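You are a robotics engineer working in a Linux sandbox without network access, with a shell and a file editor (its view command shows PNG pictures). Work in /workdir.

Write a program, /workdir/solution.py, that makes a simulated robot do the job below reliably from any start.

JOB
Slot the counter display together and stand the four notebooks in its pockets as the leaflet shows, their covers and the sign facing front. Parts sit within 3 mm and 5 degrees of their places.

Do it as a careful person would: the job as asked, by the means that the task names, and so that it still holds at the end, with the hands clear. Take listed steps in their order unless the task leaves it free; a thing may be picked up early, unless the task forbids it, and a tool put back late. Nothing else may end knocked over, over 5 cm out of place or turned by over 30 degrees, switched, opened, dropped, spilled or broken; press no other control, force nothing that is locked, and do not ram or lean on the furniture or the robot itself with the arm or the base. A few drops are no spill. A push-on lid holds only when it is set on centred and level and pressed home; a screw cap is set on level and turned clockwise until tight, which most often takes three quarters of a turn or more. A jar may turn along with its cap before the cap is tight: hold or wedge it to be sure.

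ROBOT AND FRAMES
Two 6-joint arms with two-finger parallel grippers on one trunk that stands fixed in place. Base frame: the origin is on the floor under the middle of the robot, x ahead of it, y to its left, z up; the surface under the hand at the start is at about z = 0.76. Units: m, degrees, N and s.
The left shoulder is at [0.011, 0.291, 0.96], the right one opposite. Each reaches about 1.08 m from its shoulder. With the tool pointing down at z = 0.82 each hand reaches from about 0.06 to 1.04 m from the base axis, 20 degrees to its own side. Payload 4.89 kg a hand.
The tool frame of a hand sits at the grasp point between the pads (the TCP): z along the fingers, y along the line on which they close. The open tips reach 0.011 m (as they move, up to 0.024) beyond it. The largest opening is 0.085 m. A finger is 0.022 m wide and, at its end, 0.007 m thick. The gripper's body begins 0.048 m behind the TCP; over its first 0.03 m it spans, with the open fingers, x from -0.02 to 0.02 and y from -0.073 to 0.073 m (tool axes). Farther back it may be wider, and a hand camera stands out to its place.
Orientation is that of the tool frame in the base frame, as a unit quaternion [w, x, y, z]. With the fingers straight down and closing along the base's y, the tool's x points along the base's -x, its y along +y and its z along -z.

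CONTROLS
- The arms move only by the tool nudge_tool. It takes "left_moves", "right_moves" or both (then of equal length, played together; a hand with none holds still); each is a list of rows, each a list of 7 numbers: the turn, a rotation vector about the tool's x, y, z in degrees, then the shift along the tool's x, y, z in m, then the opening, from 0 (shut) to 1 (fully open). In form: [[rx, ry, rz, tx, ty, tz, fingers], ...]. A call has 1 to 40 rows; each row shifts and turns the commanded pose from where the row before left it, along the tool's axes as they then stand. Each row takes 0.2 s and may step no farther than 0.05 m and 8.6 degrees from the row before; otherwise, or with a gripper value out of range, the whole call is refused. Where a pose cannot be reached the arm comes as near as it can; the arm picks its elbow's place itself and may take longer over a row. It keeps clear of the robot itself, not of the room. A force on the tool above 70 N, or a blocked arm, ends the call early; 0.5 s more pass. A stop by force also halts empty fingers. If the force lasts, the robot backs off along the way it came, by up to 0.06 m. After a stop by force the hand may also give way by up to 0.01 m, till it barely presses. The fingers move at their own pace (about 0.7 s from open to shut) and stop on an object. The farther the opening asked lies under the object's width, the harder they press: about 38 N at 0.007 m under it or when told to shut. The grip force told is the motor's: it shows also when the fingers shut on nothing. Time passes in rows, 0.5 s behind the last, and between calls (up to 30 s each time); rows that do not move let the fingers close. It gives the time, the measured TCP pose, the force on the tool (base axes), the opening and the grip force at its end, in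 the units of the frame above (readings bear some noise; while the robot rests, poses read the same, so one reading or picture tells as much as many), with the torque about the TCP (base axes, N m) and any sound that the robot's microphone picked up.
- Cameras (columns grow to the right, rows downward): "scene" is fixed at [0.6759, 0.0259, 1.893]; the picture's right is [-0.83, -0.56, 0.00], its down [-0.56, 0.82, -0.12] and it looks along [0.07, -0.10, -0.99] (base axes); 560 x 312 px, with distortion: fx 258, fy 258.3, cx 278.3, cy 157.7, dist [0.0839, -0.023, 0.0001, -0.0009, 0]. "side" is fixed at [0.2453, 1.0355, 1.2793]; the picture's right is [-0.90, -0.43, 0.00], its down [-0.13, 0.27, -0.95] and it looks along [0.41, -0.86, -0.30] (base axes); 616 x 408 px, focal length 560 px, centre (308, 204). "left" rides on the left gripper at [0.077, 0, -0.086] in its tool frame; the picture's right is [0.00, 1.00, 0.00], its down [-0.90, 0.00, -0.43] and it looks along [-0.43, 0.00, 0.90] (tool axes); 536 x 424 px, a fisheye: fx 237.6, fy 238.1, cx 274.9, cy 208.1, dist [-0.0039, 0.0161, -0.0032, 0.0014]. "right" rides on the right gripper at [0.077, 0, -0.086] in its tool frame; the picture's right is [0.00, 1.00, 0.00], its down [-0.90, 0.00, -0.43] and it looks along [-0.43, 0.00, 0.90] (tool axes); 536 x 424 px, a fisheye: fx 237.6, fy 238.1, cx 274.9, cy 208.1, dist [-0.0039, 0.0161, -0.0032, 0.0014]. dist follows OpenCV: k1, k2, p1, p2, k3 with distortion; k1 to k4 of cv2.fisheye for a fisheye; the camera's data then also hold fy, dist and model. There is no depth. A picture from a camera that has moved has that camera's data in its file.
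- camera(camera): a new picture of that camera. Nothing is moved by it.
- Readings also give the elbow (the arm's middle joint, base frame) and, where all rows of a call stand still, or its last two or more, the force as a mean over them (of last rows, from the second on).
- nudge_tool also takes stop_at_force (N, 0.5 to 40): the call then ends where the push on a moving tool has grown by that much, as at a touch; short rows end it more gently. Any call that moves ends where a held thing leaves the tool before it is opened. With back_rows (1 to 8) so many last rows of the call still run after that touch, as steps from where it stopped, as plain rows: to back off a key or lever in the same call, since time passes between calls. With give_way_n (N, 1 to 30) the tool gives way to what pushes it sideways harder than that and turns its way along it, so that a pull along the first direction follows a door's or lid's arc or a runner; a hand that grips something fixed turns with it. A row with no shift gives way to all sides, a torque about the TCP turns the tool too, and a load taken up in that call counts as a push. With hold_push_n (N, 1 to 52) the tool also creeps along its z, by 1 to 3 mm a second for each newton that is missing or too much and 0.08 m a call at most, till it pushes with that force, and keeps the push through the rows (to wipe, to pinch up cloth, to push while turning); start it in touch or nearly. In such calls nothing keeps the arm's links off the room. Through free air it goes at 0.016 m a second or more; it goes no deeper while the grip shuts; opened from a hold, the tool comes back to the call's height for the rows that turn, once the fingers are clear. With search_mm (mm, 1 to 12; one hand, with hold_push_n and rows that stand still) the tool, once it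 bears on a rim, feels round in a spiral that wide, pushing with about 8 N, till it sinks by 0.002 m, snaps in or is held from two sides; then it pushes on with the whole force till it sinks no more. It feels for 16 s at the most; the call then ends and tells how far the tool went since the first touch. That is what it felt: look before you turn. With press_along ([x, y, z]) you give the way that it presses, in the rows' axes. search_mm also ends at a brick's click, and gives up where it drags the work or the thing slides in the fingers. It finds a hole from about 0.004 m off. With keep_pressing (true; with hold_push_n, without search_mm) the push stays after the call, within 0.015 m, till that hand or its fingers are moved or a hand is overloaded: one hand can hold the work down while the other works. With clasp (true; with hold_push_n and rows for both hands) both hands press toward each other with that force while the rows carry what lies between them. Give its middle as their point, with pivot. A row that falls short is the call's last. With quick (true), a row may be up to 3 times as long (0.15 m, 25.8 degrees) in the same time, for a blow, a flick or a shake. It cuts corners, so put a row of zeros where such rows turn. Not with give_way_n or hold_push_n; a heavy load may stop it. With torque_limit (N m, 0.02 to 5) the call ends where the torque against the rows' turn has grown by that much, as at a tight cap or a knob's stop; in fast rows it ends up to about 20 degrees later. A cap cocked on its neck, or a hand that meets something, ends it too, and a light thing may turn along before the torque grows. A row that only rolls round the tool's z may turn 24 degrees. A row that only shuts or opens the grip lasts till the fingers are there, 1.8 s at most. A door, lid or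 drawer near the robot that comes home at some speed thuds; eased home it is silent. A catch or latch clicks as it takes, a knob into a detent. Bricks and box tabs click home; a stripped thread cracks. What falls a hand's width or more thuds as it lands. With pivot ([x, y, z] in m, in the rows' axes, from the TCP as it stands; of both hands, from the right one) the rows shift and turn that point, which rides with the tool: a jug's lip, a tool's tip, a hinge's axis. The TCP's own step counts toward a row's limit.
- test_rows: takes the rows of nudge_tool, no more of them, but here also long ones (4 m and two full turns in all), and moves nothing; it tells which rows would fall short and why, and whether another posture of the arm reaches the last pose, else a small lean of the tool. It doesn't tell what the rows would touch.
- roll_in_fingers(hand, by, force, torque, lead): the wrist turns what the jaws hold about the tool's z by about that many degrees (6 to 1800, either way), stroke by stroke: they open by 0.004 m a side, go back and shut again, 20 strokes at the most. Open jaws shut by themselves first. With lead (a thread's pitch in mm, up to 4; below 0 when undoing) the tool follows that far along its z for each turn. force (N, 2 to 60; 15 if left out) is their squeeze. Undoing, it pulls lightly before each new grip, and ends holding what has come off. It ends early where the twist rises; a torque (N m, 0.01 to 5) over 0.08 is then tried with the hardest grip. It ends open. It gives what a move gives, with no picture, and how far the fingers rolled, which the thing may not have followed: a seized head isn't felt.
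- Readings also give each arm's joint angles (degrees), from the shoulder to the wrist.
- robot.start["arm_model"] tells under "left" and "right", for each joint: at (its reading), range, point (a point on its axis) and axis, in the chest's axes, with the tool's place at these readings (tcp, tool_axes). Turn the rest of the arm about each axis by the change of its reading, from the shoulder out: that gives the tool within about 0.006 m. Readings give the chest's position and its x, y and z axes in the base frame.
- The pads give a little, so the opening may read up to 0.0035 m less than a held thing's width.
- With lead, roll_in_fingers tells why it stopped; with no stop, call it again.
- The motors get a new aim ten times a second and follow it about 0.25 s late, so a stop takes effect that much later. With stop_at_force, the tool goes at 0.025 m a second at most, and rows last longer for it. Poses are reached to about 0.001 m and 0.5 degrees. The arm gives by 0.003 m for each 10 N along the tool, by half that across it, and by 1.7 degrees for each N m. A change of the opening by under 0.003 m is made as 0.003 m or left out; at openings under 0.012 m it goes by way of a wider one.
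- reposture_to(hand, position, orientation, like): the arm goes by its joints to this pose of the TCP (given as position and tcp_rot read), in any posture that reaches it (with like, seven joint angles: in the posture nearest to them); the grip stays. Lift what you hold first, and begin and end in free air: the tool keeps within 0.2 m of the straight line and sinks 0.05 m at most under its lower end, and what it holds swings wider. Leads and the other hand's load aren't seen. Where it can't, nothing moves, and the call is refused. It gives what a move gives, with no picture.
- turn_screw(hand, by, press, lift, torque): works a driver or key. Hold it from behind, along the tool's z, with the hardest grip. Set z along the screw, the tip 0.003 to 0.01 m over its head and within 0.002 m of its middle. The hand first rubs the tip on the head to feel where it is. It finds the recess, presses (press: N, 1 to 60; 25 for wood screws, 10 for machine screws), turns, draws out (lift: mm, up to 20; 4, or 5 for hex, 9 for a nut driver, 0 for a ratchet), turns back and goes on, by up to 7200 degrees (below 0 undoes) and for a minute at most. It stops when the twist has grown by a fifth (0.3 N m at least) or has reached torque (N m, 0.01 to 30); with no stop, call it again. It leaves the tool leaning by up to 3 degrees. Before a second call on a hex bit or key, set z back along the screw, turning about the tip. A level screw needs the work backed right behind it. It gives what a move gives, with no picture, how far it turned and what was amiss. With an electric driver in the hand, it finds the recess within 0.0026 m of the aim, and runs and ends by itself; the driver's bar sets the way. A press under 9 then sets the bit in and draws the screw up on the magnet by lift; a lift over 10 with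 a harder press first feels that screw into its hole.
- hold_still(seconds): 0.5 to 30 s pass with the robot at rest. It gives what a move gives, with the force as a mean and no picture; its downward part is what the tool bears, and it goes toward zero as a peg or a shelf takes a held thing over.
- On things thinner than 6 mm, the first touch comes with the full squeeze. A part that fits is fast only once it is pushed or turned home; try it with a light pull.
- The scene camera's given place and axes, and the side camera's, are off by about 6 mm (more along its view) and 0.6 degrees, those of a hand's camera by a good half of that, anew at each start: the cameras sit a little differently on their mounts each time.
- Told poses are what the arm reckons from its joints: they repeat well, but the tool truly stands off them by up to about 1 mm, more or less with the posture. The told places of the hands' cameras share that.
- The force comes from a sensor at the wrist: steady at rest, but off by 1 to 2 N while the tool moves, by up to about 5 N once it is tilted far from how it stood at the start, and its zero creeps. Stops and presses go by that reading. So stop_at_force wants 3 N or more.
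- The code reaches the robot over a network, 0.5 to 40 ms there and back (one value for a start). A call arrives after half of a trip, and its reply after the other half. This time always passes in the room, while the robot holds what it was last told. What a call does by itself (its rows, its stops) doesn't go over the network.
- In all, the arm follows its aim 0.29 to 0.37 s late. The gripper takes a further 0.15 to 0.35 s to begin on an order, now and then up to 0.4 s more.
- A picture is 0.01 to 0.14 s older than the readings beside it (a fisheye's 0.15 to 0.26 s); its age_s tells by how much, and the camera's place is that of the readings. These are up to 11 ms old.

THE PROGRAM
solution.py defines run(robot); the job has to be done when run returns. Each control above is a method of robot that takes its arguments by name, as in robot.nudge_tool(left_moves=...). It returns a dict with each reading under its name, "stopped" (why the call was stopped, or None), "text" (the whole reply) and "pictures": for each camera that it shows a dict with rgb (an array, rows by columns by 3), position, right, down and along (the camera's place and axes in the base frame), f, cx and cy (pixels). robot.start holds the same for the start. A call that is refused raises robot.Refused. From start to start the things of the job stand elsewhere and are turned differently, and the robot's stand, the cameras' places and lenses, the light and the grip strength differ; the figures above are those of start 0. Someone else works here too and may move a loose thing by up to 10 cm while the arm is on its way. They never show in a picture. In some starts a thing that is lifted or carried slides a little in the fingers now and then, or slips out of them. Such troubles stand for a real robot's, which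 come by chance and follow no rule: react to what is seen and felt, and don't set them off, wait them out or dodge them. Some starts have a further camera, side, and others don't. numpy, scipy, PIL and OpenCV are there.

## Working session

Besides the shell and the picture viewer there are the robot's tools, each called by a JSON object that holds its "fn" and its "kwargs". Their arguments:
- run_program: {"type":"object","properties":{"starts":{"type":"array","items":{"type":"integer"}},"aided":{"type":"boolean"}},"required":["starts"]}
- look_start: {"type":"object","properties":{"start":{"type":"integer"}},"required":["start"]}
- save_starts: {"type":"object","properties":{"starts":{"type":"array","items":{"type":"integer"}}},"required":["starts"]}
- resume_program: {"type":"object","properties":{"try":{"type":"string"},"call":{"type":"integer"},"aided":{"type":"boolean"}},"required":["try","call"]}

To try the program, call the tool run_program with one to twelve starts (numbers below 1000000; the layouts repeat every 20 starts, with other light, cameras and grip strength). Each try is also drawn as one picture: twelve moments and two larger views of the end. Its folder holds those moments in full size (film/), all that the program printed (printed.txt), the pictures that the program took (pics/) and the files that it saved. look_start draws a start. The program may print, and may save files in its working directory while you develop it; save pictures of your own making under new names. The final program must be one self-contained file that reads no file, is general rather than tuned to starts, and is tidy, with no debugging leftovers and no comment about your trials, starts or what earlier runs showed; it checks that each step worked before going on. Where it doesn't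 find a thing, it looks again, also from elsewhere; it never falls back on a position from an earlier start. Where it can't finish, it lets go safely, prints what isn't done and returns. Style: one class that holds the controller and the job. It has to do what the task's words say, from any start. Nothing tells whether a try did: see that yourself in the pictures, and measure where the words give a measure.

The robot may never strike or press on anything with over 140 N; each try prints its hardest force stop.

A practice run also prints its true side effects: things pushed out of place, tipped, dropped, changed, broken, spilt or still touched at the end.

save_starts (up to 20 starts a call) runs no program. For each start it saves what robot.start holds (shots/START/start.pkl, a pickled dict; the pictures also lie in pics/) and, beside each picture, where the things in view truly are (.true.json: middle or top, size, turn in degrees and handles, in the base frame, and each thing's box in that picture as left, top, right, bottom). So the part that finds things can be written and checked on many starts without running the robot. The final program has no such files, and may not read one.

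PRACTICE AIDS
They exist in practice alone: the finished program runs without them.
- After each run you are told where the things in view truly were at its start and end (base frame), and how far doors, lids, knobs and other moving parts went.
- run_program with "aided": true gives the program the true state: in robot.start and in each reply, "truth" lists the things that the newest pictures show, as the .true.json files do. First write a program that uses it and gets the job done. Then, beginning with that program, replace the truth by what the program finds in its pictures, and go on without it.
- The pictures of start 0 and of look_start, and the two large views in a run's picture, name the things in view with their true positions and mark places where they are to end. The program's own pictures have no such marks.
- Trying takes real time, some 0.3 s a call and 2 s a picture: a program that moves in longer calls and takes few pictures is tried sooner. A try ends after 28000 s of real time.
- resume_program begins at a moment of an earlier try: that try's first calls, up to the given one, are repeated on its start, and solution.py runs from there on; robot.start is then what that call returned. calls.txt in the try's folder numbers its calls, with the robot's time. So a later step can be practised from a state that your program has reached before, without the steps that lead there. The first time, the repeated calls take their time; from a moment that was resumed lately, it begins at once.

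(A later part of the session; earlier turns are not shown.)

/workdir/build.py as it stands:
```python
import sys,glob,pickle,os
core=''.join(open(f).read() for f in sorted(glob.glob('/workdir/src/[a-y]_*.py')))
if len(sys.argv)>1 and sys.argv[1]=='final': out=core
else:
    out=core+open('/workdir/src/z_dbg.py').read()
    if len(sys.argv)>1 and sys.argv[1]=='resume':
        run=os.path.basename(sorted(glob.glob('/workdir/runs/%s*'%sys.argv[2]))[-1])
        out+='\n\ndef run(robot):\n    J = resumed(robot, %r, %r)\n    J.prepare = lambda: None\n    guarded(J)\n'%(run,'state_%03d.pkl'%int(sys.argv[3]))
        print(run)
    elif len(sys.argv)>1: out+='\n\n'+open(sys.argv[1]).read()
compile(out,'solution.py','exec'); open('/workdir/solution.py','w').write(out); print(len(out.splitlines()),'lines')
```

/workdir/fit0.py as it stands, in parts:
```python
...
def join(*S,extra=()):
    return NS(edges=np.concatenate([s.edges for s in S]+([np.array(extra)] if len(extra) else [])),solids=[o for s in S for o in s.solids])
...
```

{"fn": "run_program", "kwargs": {"starts": [232], "aided": true}}

```text
start 232: the program crashed; ended at 1356 s after 496 calls; force stops 0; side effects: none; picture: runs/094_start232/film.png
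truly, at the start (base frame, m): plywood cheek middle [0.757, -0.106, 0.816], turned -96.0 degrees; plywood cheek middle [0.753, -0.146, 0.816], turned -96.0 degrees; plywood cheek middle [0.749, -0.186, 0.816], turned -96.0 degrees; low cross panel middle [0.567, 0.355, 0.795], turned -96.0 degrees; medium cross panel middle [0.616, 0.35, 0.808], turned -96.0 degrees; tall cross panel middle [0.666, 0.344, 0.82], turned -96.0 degrees; display sign middle [0.713, 0.339, 0.881], turned -96.0 degrees; green display notebook middle [0.579, -0.304, 0.841], turned -85.0 degrees; purple display notebook middle [0.629, -0.3, 0.841], turned -85.0 degrees; red display notebook middle [0.679, -0.295, 0.841], turned -85.0 degrees; orange display notebook middle [0.729, -0.291, 0.841], turned -85.0 degrees; panel holder middle [0.641, 0.347, 0.775], turned -96.0 degrees; notebook holder middle [0.654, -0.298, 0.781], turned -85.0 degrees; cheek holder middle [0.753, -0.146, 0.773], turned -96.0 degrees; display base middle [0.75, 0.07, 0.785], turned -90.0 degrees
truly, at the end (base frame, m): plywood cheek middle [0.75, 0.174, 0.812], turned -90.0 degrees; plywood cheek middle [0.75, 0.071, 0.812], turned -90.0 degrees; plywood cheek middle [0.75, -0.032, 0.812], turned -90.0 degrees; low cross panel middle [0.718, 0.071, 0.808], turned -90.0 degrees; medium cross panel middle [0.734, 0.071, 0.82], turned -90.0 degrees; tall cross panel middle [0.75, 0.071, 0.833], turned -90.0 degrees; display sign middle [0.78, 0.071, 0.893], turned -90.0 degrees; green display notebook middle [0.726, 0.02, 0.853], turned -90.0 degrees; purple display notebook middle [0.741, 0.019, 0.883], turned -90.0 degrees; red display notebook middle [0.726, 0.122, 0.853], turned -90.0 degrees; orange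 display notebook middle [0.742, 0.122, 0.883], turned -90.0 degrees; panel holder middle [0.641, 0.347, 0.775], turned -96.0 degrees; notebook holder middle [0.654, -0.298, 0.781], turned -85.0 degrees
The display is complete.
SystemError: debug build, ended on purpose
```

```bash
cd /workdir && python3 build.py final && python3 - <<'EOF'
L=[l.split() for l in open('/workdir/runs/093_start232/calls.txt')]
t=0;out=[]
for l in L:
    d=float(l[1])-t;t=float(l[1]); out.append('C' if l[3]=='camera' else '%.1f'%d)
for i in range(0,len(out),30): print(i+1,L[i][1],' '.join(out[i:i+30]))
EOF
grep -E "press|===" runs/094_start232/log.txt | sed -E 's/ +/ /g' | cut -c1-220
```

```text
2518 lines
1 3.3 3.3 1.1 2.3 2.3 C C 8.5 2.1 C 3.2 C 4.9 2.1 C 4.1 C 3.9 C 4.3 C 6.5 2.1 5.0 C 3.3 C 4.9 C 4.3 C
31 72.6 3.9 C 4.2 C 6.6 2.2 2.1 13.0 C 2.3 5.9 C 1.5 2.9 1.9 4.3 6.9 8.5 2.1 2.2 C C 3.3 C C 2.3 5.4 1.5 C C
61 154.9 2.4 3.5 6.0 2.1 2.2 1.8 2.7 2.4 3.1 1.9 1.9 4.2 C 4.2 2.1 2.1 C 2.5 5.7 C 1.5 2.9 1.9 4.3 5.5 2.1 2.1 9.6 2.1 2.2
91 237.7 C C 3.4 C C 3.2 2.0 C C 2.0 3.5 7.5 1.6 2.7 2.5 3.2 1.9 1.9 3.3 C 4.0 C 2.3 5.2 C 1.5 3.3 1.7 4.3 4.6
121 305.9 2.1 2.2 7.3 2.2 C C 3.4 C C 3.1 2.1 C C 2.3 4.0 6.9 2.1 1.7 2.8 2.3 3.1 2.0 1.9 3.3 C 5.0 5.1 C 2.5 6.0
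151 377.8 C 1.7 2.7 1.7 4.5 7.8 6.3 C C 3.5 C C 1.9 C C 3.4 2.3 5.5 2.7 C C 2.5 3.3 5.0 2.1 1.8 10.4 2.2 2.4 20.5
181 475.1 2.3 3.3 2.0 1.9 8.8 2.1 2.1 6.2 C 2.3 6.1 C 1.5 2.5 1.9 4.6 8.6 2.1 6.1 C C 3.5 C C 3.3 2.5 5.5 2.3 C C
211 557.8 2.7 2.9 C C 2.5 2.1 C C 2.4 3.1 4.9 2.1 2.2 1.8 6.0 2.2 20.5 2.1 2.6 3.3 1.5 1.9 1.8 1.9 7.4 2.2 2.1 5.8 2.1 C
241 647.8 2.3 6.1 2.1 C 1.6 2.7 1.7 4.6 5.9 8.9 2.1 2.2 C C 3.5 C C 2.9 2.6 1.7 3.3 C C 8.3 2.1 7.8 C 2.3 6.2 2.1
271 729.1 C 1.6 2.5 1.7 4.5 5.9 2.1 5.9 2.1 C C 3.6 C C 3.5 6.3 C C 3.0 3.1 4.8 2.1 2.1 1.8 6.8 2.1 2.6 20.7 2.1 2.5
301 826.2 3.1 2.0 1.9 4.8 5.2 C 2.4 5.9 C 1.6 2.7 1.9 5.1 9.0 0.9 6.0 C C 3.7 C C 3.2 7.3 1.6 3.1 C C 5.6 2.1 4.6
331 909.5 2.1 2.1 C 2.3 5.8 2.2 2.1 C 1.6 3.1 1.7 5.3 7.8 4.9 C C 3.7 C C 3.3 7.2 1.8 3.7 C C 4.6 2.2 4.7 2.1 C
361 984.8 2.3 6.0 C 1.5 2.7 1.8 5.1 7.6 2.1 2.2 5.6 C C 3.7 C C 3.3 6.8 1.7 3.3 C C 5.8 2.1 2.1 4.6 C 2.6 5.9 C
391 1063.5 1.5 2.9 1.9 5.1 7.9 2.1 4.7 C C 3.8 C C 3.7 6.8 1.7 3.6 C C 6.3 2.2 4.9 2.1 C 2.5 4.0 C 1.6 4.5 1.7 4.6
421 1150.4 7.7 2.1 5.2 C C 4.1 C C 2.4 C C 3.6 6.9 C C 3.5 5.1 4.8 1.8 6.4 2.6 20.7 2.1 2.5 3.0 1.9 1.9 13.2 10.5 2.3
451 1260.7 3.1 1.9 2.0 3.3 2.8 2.3 3.2 1.9 1.9 3.3 2.7 2.3 3.1 1.9 2.0 4.3 2.2 3.7 C 7.0
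[ 35 84s] === MOVE left cheek to base right x 12 z -7 lean 15 flip 0 cost 0.38
[ 65 173s] press [-0. 0. -9.] [-2.69] right -2.7 d [0.06 0.48] F [-2.7 -0.3 10.6] 
[ 69 181s] === MOVE middle cheek to base right x 12 z -7 lean 0 flip 0 cost 0.14
[ 97 259s] press [-0. 0. -9.] [-3.35] right -3.3 d [-0.52 0.61] F [-2.6 0.3 11.1] 
[101 266s] === MOVE right cheek to base right x 12 z -19 lean 0 flip 0 cost 0.13
[132 342s] press [-0. 0. -9.] [-3.72] right -3.7 d [-0.1 0.59] F [-2.6 0. 9.8] 
[138 354s] === MOVE low panel to base left x 20 z 0 lean 0 flip 0 cost 0.37
[179 478s] press [ 0. 0. -9.] [-0.27 -0.24] left -0.3 d [-0.29 0.46] F [-2.8 1.5 17.5] right -0.2 d [0.03 0.26] F [-3.5 -1.6 17.7] 
[181 482s] === MOVE medium panel to base left x 20 z 3 lean 0 flip 0 cost 0.69
[228 626s] press [ 0. 0. -9.] [-0.16 -0.44] left -0.2 d [0.4 0.43] F [-1.4 2.5 17.6] right -0.4 d [0.25 0.04] F [-2. -0.3 17.1] 
[230 630s] === MOVE sign to panel rack left x 0 z 0 lean 0 flip 1 cost 0.26
[272 718s] === MOVE tall panel to base left x 0 z 3 lean 0 flip 0 cost 0.62
[307 841s] press [ 0. 0. -9.] [-0.66 -0.38] left -0.7 d [0.51 0.57] F [-1.3 2.3 14.6] right -0.4 d [-0.08 0.88] F [-0.1 1.2 16.7] 
[309 844s] === MOVE green notebook to base right x 0 z 0 lean 0 flip 1 cost 0.09
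[336 917s] === MOVE red notebook to base right x 0 z -4 lean -15 flip 1 cost 0.23
[364 991s] === MOVE purple notebook to base right x 0 z 0 lean 0 flip 1 cost 0.43
[392 1063s] === MOVE orange notebook to base right x 0 z 0 lean -30 flip 1 cost 0.59
[424 1142s] === MOVE sign to base left x -10 z -47 lean 0 flip 0 cost 0.15
[467 1267s] press [-0. 0. -9.] [-0.4 -0.33] left -0.4 d [ 0.22 -0.13] F [-0.2 1. 14.6] right -0.3 d [ 0.1 -0.43] F [-0.9 -0.9 15.9] 
[469 1270s] === SETTLE
[474 1300s] press [-0. 0. -9.] [-0.34 -0.29] left -0.3 d [0.45 0.21] F [-0.6 0.6 15.4] right -0.3 d [ 0.89 -0.07] F [-3.2 -1.6 15.9] 
[480 1315s] press [-0. 0. -9.] [-0.77 -0.37] left -0.8 d [0.26 0.52] F [-0.2 3.1 16.1] right -0.4 d [ 0.69 -0.25] F [-4.1 -2.4 16.5] 
[486 1330s] press [-0. 0. -9.] [-0.87 -0.26] left -0.9 d [1.05 0.56] F [-2.7 2.5 16. ] right -0.3 d [ 1.29 -1.44] F [ 1.6 -3.3 13.1] 
```

```bash
cd /workdir && sed -n 228,236p runs/093_start232/calls.txt && cat > solution.py <<'EOF'
def run(robot):
    print({k: v for k, v in robot.start.items() if k in ("stopped", "left_ft_force", "right_ft_force", "left_position", "right_position")})
    for t in robot.camera(camera="scene").get("truth", []):
        if "panel" in t["name"] or "cheek" in t["name"]:
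            print(t["name"], t["centre"], t["tilt"], t["foot_top_z"])
    raise SystemError("probe, ended on purpose")
EOF
```

```text
228 612.9 s nudge_tool
229 615.5 s nudge_tool
230 618.8 s nudge_tool
231 620.3 s nudge_tool
232 622.2 s nudge_tool
233 624.0 s nudge_tool
234 625.9 s nudge_tool
235 633.3 s nudge_tool
236 635.5 s nudge_tool
```

{"fn": "resume_program", "kwargs": {"try": "093_start232", "call": 233, "aided": true}}

```text
start 232: the program crashed; ended at 624 s after 1 calls; force stops 1, the hardest at 70 N; side effects: none; picture: runs/095_start232/film.png
truly, at the start (base frame, m): plywood cheek middle [0.757, -0.106, 0.816], turned -96.0 degrees; plywood cheek middle [0.753, -0.146, 0.816], turned -96.0 degrees; plywood cheek middle [0.749, -0.186, 0.816], turned -96.0 degrees; low cross panel middle [0.567, 0.355, 0.795], turned -96.0 degrees; medium cross panel middle [0.616, 0.35, 0.808], turned -96.0 degrees; tall cross panel middle [0.666, 0.344, 0.82], turned -96.0 degrees; display sign middle [0.713, 0.339, 0.881], turned -96.0 degrees; green display notebook middle [0.579, -0.304, 0.841], turned -85.0 degrees; purple display notebook middle [0.629, -0.3, 0.841], turned -85.0 degrees; red display notebook middle [0.679, -0.295, 0.841], turned -85.0 degrees; orange display notebook middle [0.729, -0.291, 0.841], turned -85.0 degrees; panel holder middle [0.641, 0.347, 0.775], turned -96.0 degrees; notebook holder middle [0.654, -0.298, 0.781], turned -85.0 degrees; cheek holder middle [0.753, -0.146, 0.773], turned -96.0 degrees; display base middle [0.75, 0.07, 0.785], turned -90.0 degrees
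truly, at the end (base frame, m): plywood cheek middle [0.75, 0.172, 0.812], turned -90.0 degrees; plywood cheek middle [0.75, 0.069, 0.812], turned -90.0 degrees; plywood cheek middle [0.75, -0.034, 0.812], turned -90.0 degrees; low cross panel middle [0.718, 0.07, 0.81], turned -90.0 degrees; medium cross panel middle [0.734, 0.07, 0.82], turned -90.0 degrees; tall cross panel middle [0.666, 0.344, 0.82], turned -96.0 degrees; display sign middle [0.713, 0.339, 0.881], turned -96.0 degrees; green display notebook middle [0.579, -0.304, 0.841], turned -85.0 degrees; purple display notebook middle [0.629, -0.3, 0.841], turned -85.0 degrees; red display notebook middle [0.679, -0.295, 0.841], turned -85.0 degrees; orange display notebook middle [0.729, -0.291, 0.841], turned -85.0 degrees; display base middle [0.75, 0.071, 0.785], turned -90.0 degrees; cheek holder middle [0.753, -0.148, 0.773], turned -96.0 degrees; leaflet middle [0.966, -0.046, 0.893], turned -99.0 degrees; panel holder middle [0.641, 0.347, 0.775], turned -96.0 degrees; notebook holder middle [0.654, -0.298, 0.781], turned -85.0 degrees
{'stopped': None, 'left_position': [0.7345, 0.1625, 0.9061], 'left_ft_force': [0.0, -0.7, -0.2], 'right_position': [0.734, -0.0466, 0.9045], 'right_ft_force': [-1.1, -0.8, 0.1]}
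plywood cheek [0.75, 0.172, 0.812] 2 [0.764, 0.86]
plywood cheek [0.75, 0.069, 0.812] 2 [0.764, 0.86]
plywood cheek [0.75, -0.034, 0.812] 2 [0.764, 0.86]
low cross panel [0.718, 0.07, 0.81] 2 [0.78, 0.84]
medium cross panel [0.734, 0.07, 0.82] 1 [0.78, 0.86]
tall cross panel [0.666, 0.344, 0.82] 0 [0.768, 0.873]
cheek holder [0.753, -0.148, 0.773] 0 [0.76, 0.786]
panel holder [0.641, 0.347, 0.775] 0 [0.76, 0.79]
Traceback (most recent call last):
  File "solution.py", line 6, in run
    raise SystemError("probe, ended on purpose")
SystemError: probe, ended on purpose
```

```bash
cd /workdir && python3 build.py final && cmp solution.py solution_093.py
```

```text
2518 lines
```

```bash
cd /workdir && cat > solution.py <<'EOF'
def run(robot):
    print({k: v for k, v in robot.start.items() if k in ("stopped", "left_ft_force", "right_ft_force", "left_position", "right_position")})
    raise SystemError("probe, ended on purpose")
EOF
```

```text
(no output)
```

{"fn": "resume_program", "kwargs": {"try": "093_start232", "call": 231, "aided": true}}

```text
start 232: the program crashed; ended at 620 s after 0 calls; force stops 0; side effects: display medium is still touched; picture: runs/096_start232/film.png
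truly, at the start (base frame, m): plywood cheek middle [0.757, -0.106, 0.816], turned -96.0 degrees; plywood cheek middle [0.753, -0.146, 0.816], turned -96.0 degrees; plywood cheek middle [0.749, -0.186, 0.816], turned -96.0 degrees; low cross panel middle [0.567, 0.355, 0.795], turned -96.0 degrees; medium cross panel middle [0.616, 0.35, 0.808], turned -96.0 degrees; tall cross panel middle [0.666, 0.344, 0.82], turned -96.0 degrees; display sign middle [0.713, 0.339, 0.881], turned -96.0 degrees; green display notebook middle [0.579, -0.304, 0.841], turned -85.0 degrees; purple display notebook middle [0.629, -0.3, 0.841], turned -85.0 degrees; red display notebook middle [0.679, -0.295, 0.841], turned -85.0 degrees; orange display notebook middle [0.729, -0.291, 0.841], turned -85.0 degrees; panel holder middle [0.641, 0.347, 0.775], turned -96.0 degrees; notebook holder middle [0.654, -0.298, 0.781], turned -85.0 degrees; cheek holder middle [0.753, -0.146, 0.773], turned -96.0 degrees; display base middle [0.75, 0.07, 0.785], turned -90.0 degrees
truly, at the end (base frame, m): plywood cheek middle [0.75, 0.171, 0.812], turned -90.0 degrees; plywood cheek middle [0.75, 0.069, 0.812], turned -90.0 degrees; plywood cheek middle [0.75, -0.034, 0.812], turned -90.0 degrees; low cross panel middle [0.718, 0.07, 0.808], turned -90.0 degrees; medium cross panel middle [0.734, 0.069, 0.821], turned -90.0 degrees; tall cross panel middle [0.666, 0.344, 0.82], turned -96.0 degrees; display sign middle [0.713, 0.339, 0.881], turned -96.0 degrees; green display notebook middle [0.579, -0.304, 0.841], turned -85.0 degrees; purple display notebook middle [0.629, -0.3, 0.841], turned -85.0 degrees; red display notebook middle [0.679, -0.295, 0.841], turned -85.0 degrees; orange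 display notebook middle [0.729, -0.291, 0.841], turned -85.0 degrees; display base middle [0.75, 0.071, 0.785], turned -90.0 degrees; cheek holder middle [0.753, -0.148, 0.773], turned -96.0 degrees; leaflet middle [0.966, -0.046, 0.893], turned -99.0 degrees; panel holder middle [0.641, 0.347, 0.775], turned -96.0 degrees; notebook holder middle [0.654, -0.298, 0.781], turned -85.0 degrees
{'stopped': None, 'left_position': [0.7346, 0.162, 0.8863], 'left_ft_force': [-1.0, -4.9, 25.9], 'right_position': [0.7341, -0.0473, 0.8825], 'right_ft_force': [-2.8, -5.5, 21.6]}
Traceback (most recent call last):
  File "solution.py", line 3, in run
    raise SystemError("probe, ended on purpose")
SystemError: probe, ended on purpose
```

```bash
cd /workdir && python3 build.py final && cmp solution.py solution_093.py; grep -h "\] press" runs/0[5-9]*/log.txt | grep -E -- "-1[259]\. *\]" | sed -E 's/ +/ /g' | cut -c1-200 | tail -50
```

```text
2518 lines
[479 1244s] press [ 0. 3. -19.] [ 2.7 -2.94] left 2.7 d [1.21 2.32] F [-2. -0.7 40.9] right -2.9 d [ 0.4 -1.34] F [-2.9 -9. 30.6] 
[486 1262s] press [ 0. 3. -12.] [ 2.57 -1.7 ] left 2.6 d [0.33 0.05] F [-6.5 -6.2 28.4] right -1.7 d [ 0.33 -0.08] F [-3.6 -6.2 22.4] 
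[487 1263s] press [ 0. 3. -15.] [ 2.5 -1.8] left 2.5 d [0.43 0.15] F [-8.1 -6. 34.2] right -1.8 d [ 0.33 -0.08] F [-4.1 -6.2 26.1] 
[488 1264s] press [ 0. 3. -19.] [ 2.44 -1.9 ] left 2.4 d [0.43 0.25] F [-7. -6.9 41.2] right -1.9 d [ 0.33 -0.08] F [-6.2 -6.3 34.6] 
[181 456s] press [ 0. -0.36 -12. ] [0.88 1.16] left 0.9 d [0.32 0.18] F [-1.6 2.4 23.3] right 1.2 d [ 0.27 -0.1 ] F [-4.2 0.7 22.6] 
[182 457s] press [ 0. -0.65 -15. ] [0.78 1.19] left 0.8 d [0.32 0.18] F [-2.9 2.7 28.4] right 1.2 d [ 0.37 -0.2 ] F [-4.9 0.6 27.6] 
[183 458s] press [ 0. -1.05 -19. ] [0.68 0.99] left 0.7 d [0.62 0.18] F [-3.7 2.6 35.2] right 1.0 d [ 0.67 -0.2 ] F [-6. 0. 34.] 
[474 1285s] press [ -0.01 1.45 -12. ] [2.2 0.73] left 2.2 d [-0.44 0.25] F [-1.4 -2.9 23.9] right 0.7 d [-0.19 0. ] F [ 3.2 -2.7 18.7] 
[475 1286s] press [ -0.02 2.91 -15. ] [2.14 0.73] left 2.1 d [-0.64 0.45] F [-0.4 -7.2 27.7] right 0.7 d [-0.39 0. ] F [ 2.2 -4.6 23.7] 
[476 1288s] press [ -0.02 3. -19. ] [2.16 0.53] left 2.2 d [-0.64 0.55] F [-0.5 -7.7 34.2] right 0.5 d [-0.39 0. ] F [ 2. -4.9 30.2] 
[486 1334s] press [ -0.01 2.4 -12. ] [2.88 0.22] left 2.9 d [0.73 3.26] F [-0.2 -0.1 22.4] right 0.2 d [-0.07 -0.11] F [-0.8 -4.6 20.4] 
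[487 1335s] press [ -0.02 3. -15. ] [2.78 0.22] left 2.8 d [0.63 3.26] F [ 0.8 -1.9 26.8] right 0.2 d [-0.07 -0.11] F [-2.1 -6.8 25.6] 
[488 1336s] press [ -0.02 3. -19. ] [2.79 0.09] left 2.8 d [0.83 3.46] F [-0.1 -2. 33.8] right 0.1 d [ 0.03 -0.21] F [-2. -6.5 32.5] 
[496 1355s] press [ -0.02 3. -12. ] [ 3.2 -0.51] left 3.2 d [0.78 2.28] F [ 0.4 -3.6 24.8] right -0.5 d [ 0.16 -1.59] F [-2.1 -8.7 19.9] 
[497 1357s] press [ -0.02 3. -15. ] [ 3.37 -0.44] left 3.4 d [1.08 2.68] F [-0.9 -4.2 30.9] right -0.4 d [ 0.26 -1.69] F [-1.9 -8.7 23. ] 
[498 1358s] press [ -0.02 3. -19. ] [ 3.11 -0.57] left 3.1 d [1.28 3.48] F [-2.6 -2.1 35.8] right -0.6 d [ 0.36 -1.79] F [-2.7 -9. 29.5] 
[505 1375s] press [ -0.01 2.56 -12. ] [2.85 0.36] left 2.8 d [0.67 1. ] F [-2.9 -3.1 26. ] right 0.4 d [ 0.12 -0.33] F [-4. -7.7 21.7] 
[506 1377s] press [ -0.02 3. -15. ] [2.73 0.26] left 2.7 d [0.67 1.5 ] F [-1.2 -4. 29.2] right 0.3 d [ 0.12 -0.33] F [-5.6 -8.1 26.9] 
[507 1378s] press [ -0.02 3. -19. ] [2.67 0.16] left 2.7 d [0.67 1.9 ] F [-1.8 -4.7 36.8] right 0.2 d [ 0.32 -0.33] F [-6.8 -8.7 33.4] 
[584 1844s] press [ 0. 1.82 -12. ] [ 1.1 -0.89] left 1.1 d [1.11 1.07] F [-3.3 -2. 22.8] right -0.9 d [ 0.36 -0.33] F [-3.3 -5.6 21.2] 
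[585 1846s] press [ 0. 3. -15.] [ 0.85 -1.02] left 0.8 d [1.31 2.47] F [-3. -2.5 27.3] right -1.0 d [ 0.66 -0.23] F [-2.6 -7.8 26.3] 
[301 966s] press [ -0. 1.6 -12. ] [ 0.95 -0.44] left 0.9 d [0.9 1.34] F [ 0.9 -0.3 23.3] right -0.4 d [0.47 0.85] F [-4.3 -4. 23.4] 
[306 896s] press [ 0. -1.11 -12. ] [-1.02 0.82] left -1.0 d [1.59 1.91] F [ 0.4 8.2 21.1] right 0.8 d [0.28 1.01] F [-1.6 4.5 22.8] 
[437 1191s] press [ -0.01 0.94 -12. ] [1.2 0.26] left 1.2 d [-0.27 0.42] F [ 1.9 1.2 21.3] right 0.3 d [-0.25 0.12] F [-0.4 -1.9 21.3] 
[438 1193s] press [ -0.01 1.88 -15. ] [1.14 0.24] left 1.1 d [-0.67 0.62] F [ 1.4 -1.9 26.5] right 0.2 d [-0.65 0.22] F [ 0.1 -2.9 24.7] 
[439 1194s] press [ -0.02 2.78 -19. ] [1.06 0.24] left 1.1 d [-0.47 0.72] F [ 2.5 -5.6 32.6] right 0.2 d [-0.35 0.22] F [-1.8 -4.9 31.3] 
[447 1224s] press [ -0.01 1.8 -12. ] [1.65 0.17] left 1.7 d [0.95 2.15] F [ 1.4 1.6 22.4] right 0.2 d [0.7 0.26] F [-3.5 -3.8 21.8] 
[448 1225s] press [ -0.02 3. -15. ] [1.66 0.07] left 1.7 d [1.05 2.35] F [ 0.3 -0.6 27.2] right 0.1 d [0.7 0.26] F [-2.9 -4.9 26.7] 
[449 1227s] press [ -0.02 3. -19. ] [ 1.61 -0.03] left 1.6 d [1.05 2.45] F [-1.2 -1.1 34.4] right -0.0 d [0.7 0.26] F [-1.4 -6. 33.7] 
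[457 1248s] press [ -0.01 1.72 -12. ] [1.8 0.01] left 1.8 d [0.69 0.84] F [-0.7 -1.5 25.7] right 0.0 d [0.4 0.17] F [-0.2 -3. 21.6] 
[458 1249s] press [ -0.02 3. -15. ] [ 1.6 -0.09] left 1.6 d [0.89 1.14] F [-0.7 -5. 30.2] right -0.1 d [0.5 0.17] F [-2.3 -6.2 27.4] 
[459 1251s] press [ -0.02 3. -19. ] [ 1.57 -0.12] left 1.6 d [0.89 1.24] F [-0.4 -4. 38.5] right -0.1 d [0.5 0.07] F [-3.5 -5.9 34.7] 
[467 1270s] press [ -0.01 2.1 -12. ] [ 2.01 -0.1 ] left 2.0 d [0.6 1.31] F [ 0.5 -2.4 26.5] right -0.1 d [0.35 0.12] F [-5.6 -6.6 23.6] 
[468 1271s] press [ -0.02 3. -15. ] [ 1.65 -0.23] left 1.6 d [0.8 1.81] F [-0.6 4.7 33. ] right -0.2 d [0.35 0.22] F [-4.6 -7.4 24.5] 
[469 1273s] press [ -0.02 3. -19. ] [ 1.71 -0.29] left 1.7 d [1. 2.21] F [-0.6 -0.7 37.8] right -0.3 d [0.55 0.12] F [-6.9 -8.5 34.1] 
[484 1349s] press [ -0. 0.98 -12. ] [1.16 0.25] left 1.2 d [-0.01 0.82] F [-0.1 0.5 23. ] right 0.3 d [0.16 0.42] F [-1.1 -1.9 21.1] 
[485 1350s] press [ -0. 1.89 -15. ] [1.08 0.13] left 1.1 d [-0.41 0.92] F [ 2.1 -1.5 27.9] right 0.1 d [-0.14 0.52] F [-2.7 -5.3 26.4] 
[486 1352s] press [ -0. 2.84 -19. ] [1.02 0.15] left 1.0 d [-0.41 1.12] F [ 1.3 -4.5 34.5] right 0.2 d [-0.14 0.42] F [-1.6 -6.9 33.2] 
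[494 1380s] press [ -0. 2.5 -12. ] [ 1.51 -1.09] left 1.5 d [0.72 0.9 ] F [ 0.7 -4. 25.9] right -1.1 d [ 0.67 -1.56] F [-3.2 -9. 19.6] 
[495 1381s] press [ -0. 3. -15.] [ 1.69 -1.19] left 1.7 d [1.32 2.5 ] F [-1.2 -2.5 30.3] right -1.2 d [ 0.67 -1.56] F [ -2.4 -11. 25.1] 
[496 1383s] press [ -0. 3. -19.] [ 1.56 -1.29] left 1.6 d [1.32 2.6 ] F [-0.3 -1.4 37.3] right -1.3 d [ 0.77 -1.56] F [ -3.7 -10.8 33.1] 
[503 1399s] press [ -0. 2.47 -12. ] [ 1.46 -1.01] left 1.5 d [0.67 1.33] F [ 0.1 -4.3 27.1] right -1.0 d [ 0.31 -1.73] F [-4.2 -8.7 19.9] 
[504 1401s] press [ -0. 3. -15.] [ 1.6 -1.11] left 1.6 d [0.97 2.43] F [-0.5 -1.1 31.5] right -1.1 d [ 0.21 -1.73] F [ -4.4 -10.6 25.7] 
[505 1402s] press [ -0. 3. -19.] [ 1.64 -1.34] left 1.6 d [1.17 2.63] F [-1.7 -1.4 38.8] right -1.3 d [ 0.41 -1.83] F [ -5.9 -10.8 33.2] 
[513 1422s] press [ -0. 2.04 -12. ] [ 1.2 -0.71] left 1.2 d [1.21 2.26] F [-0.1 1.8 24.2] right -0.7 d [ 0.46 -0.45] F [-4.1 -6.8 22.8] 
[514 1423s] press [ -0. 3. -15.] [ 1.41 -0.75] left 1.4 d [1.81 4.16] F [-2.1 3.2 29.5] right -0.7 d [ 0.46 -0.35] F [ -6.2 -10.8 28.7] 
[515 1424s] press [ -0. 3. -19.] [ 1.42 -0.81] left 1.4 d [2.01 4.36] F [-3.3 3.1 36.6] right -0.8 d [ 0.66 -0.45] F [ -7.6 -10.8 36.5] 
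[284 793s] press [ 0. 2.21 -12. ] [ 1.67 -0.16] left 1.7 d [0.76 0.67] F [-4.4 -3.2 25.2] right -0.2 d [-0.27 0.27] F [-3.4 -5.8 22.4] 
[285 795s] press [ 0. 3. -15.] [-1.12 -0.79] left -1.1 d [0.86 1.67] F [-2.2 -3.3 25.5] right -0.8 d [0.13 1.37] F [-3.3 -3.4 27.5] 
[301 780s] press [ 0.01 2.26 -12. ] [-0.01 -0.15] left -0.0 d [-0.04 2.06] F [-4.6 0. 24.8] right -0.1 d [0.02 1.67] F [-4.1 -4.9 23.6] 
```

```bash
cd /workdir && cmp solution.py solution_093.py && echo same && python3 -m py_compile solution.py && echo compiles && wc -l solution.py && grep -nE "^class |^def |open\(|imwrite|pickle|SystemError|truth|debug|DEBUG" solution.py | head -20
```

```text
same
compiles
2518 solution.py
31:def frame(place=(0, 0, 0), axes=None):
39:def shift(x=0.0, y=0.0, z=0.0):
43:def turn(axis, degrees):
47:def inverse(pose):
51:def carry(pose, points):
58:def to_pose(step):
68:def to_step(pose):
72:def apart(first, second):
78:def turned(poses, pose):
83:def between(first, second, share):
87:def unit(vectors):
91:def spread(shifts, turns):
96:def lattice(*axes):
100:def around(limit, step):
105:def middles(low, high, step):
121:def solid(outline, y0, y1):
135:def outline_distance(block, x, z):
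142:def solid_distance(block, points):
154:def edge_samples(start, end, normal, other_normal, step=3 * MM):
163:def prism(outline_mm, y0_mm, y1_mm, colour, rim_colour=None):
```

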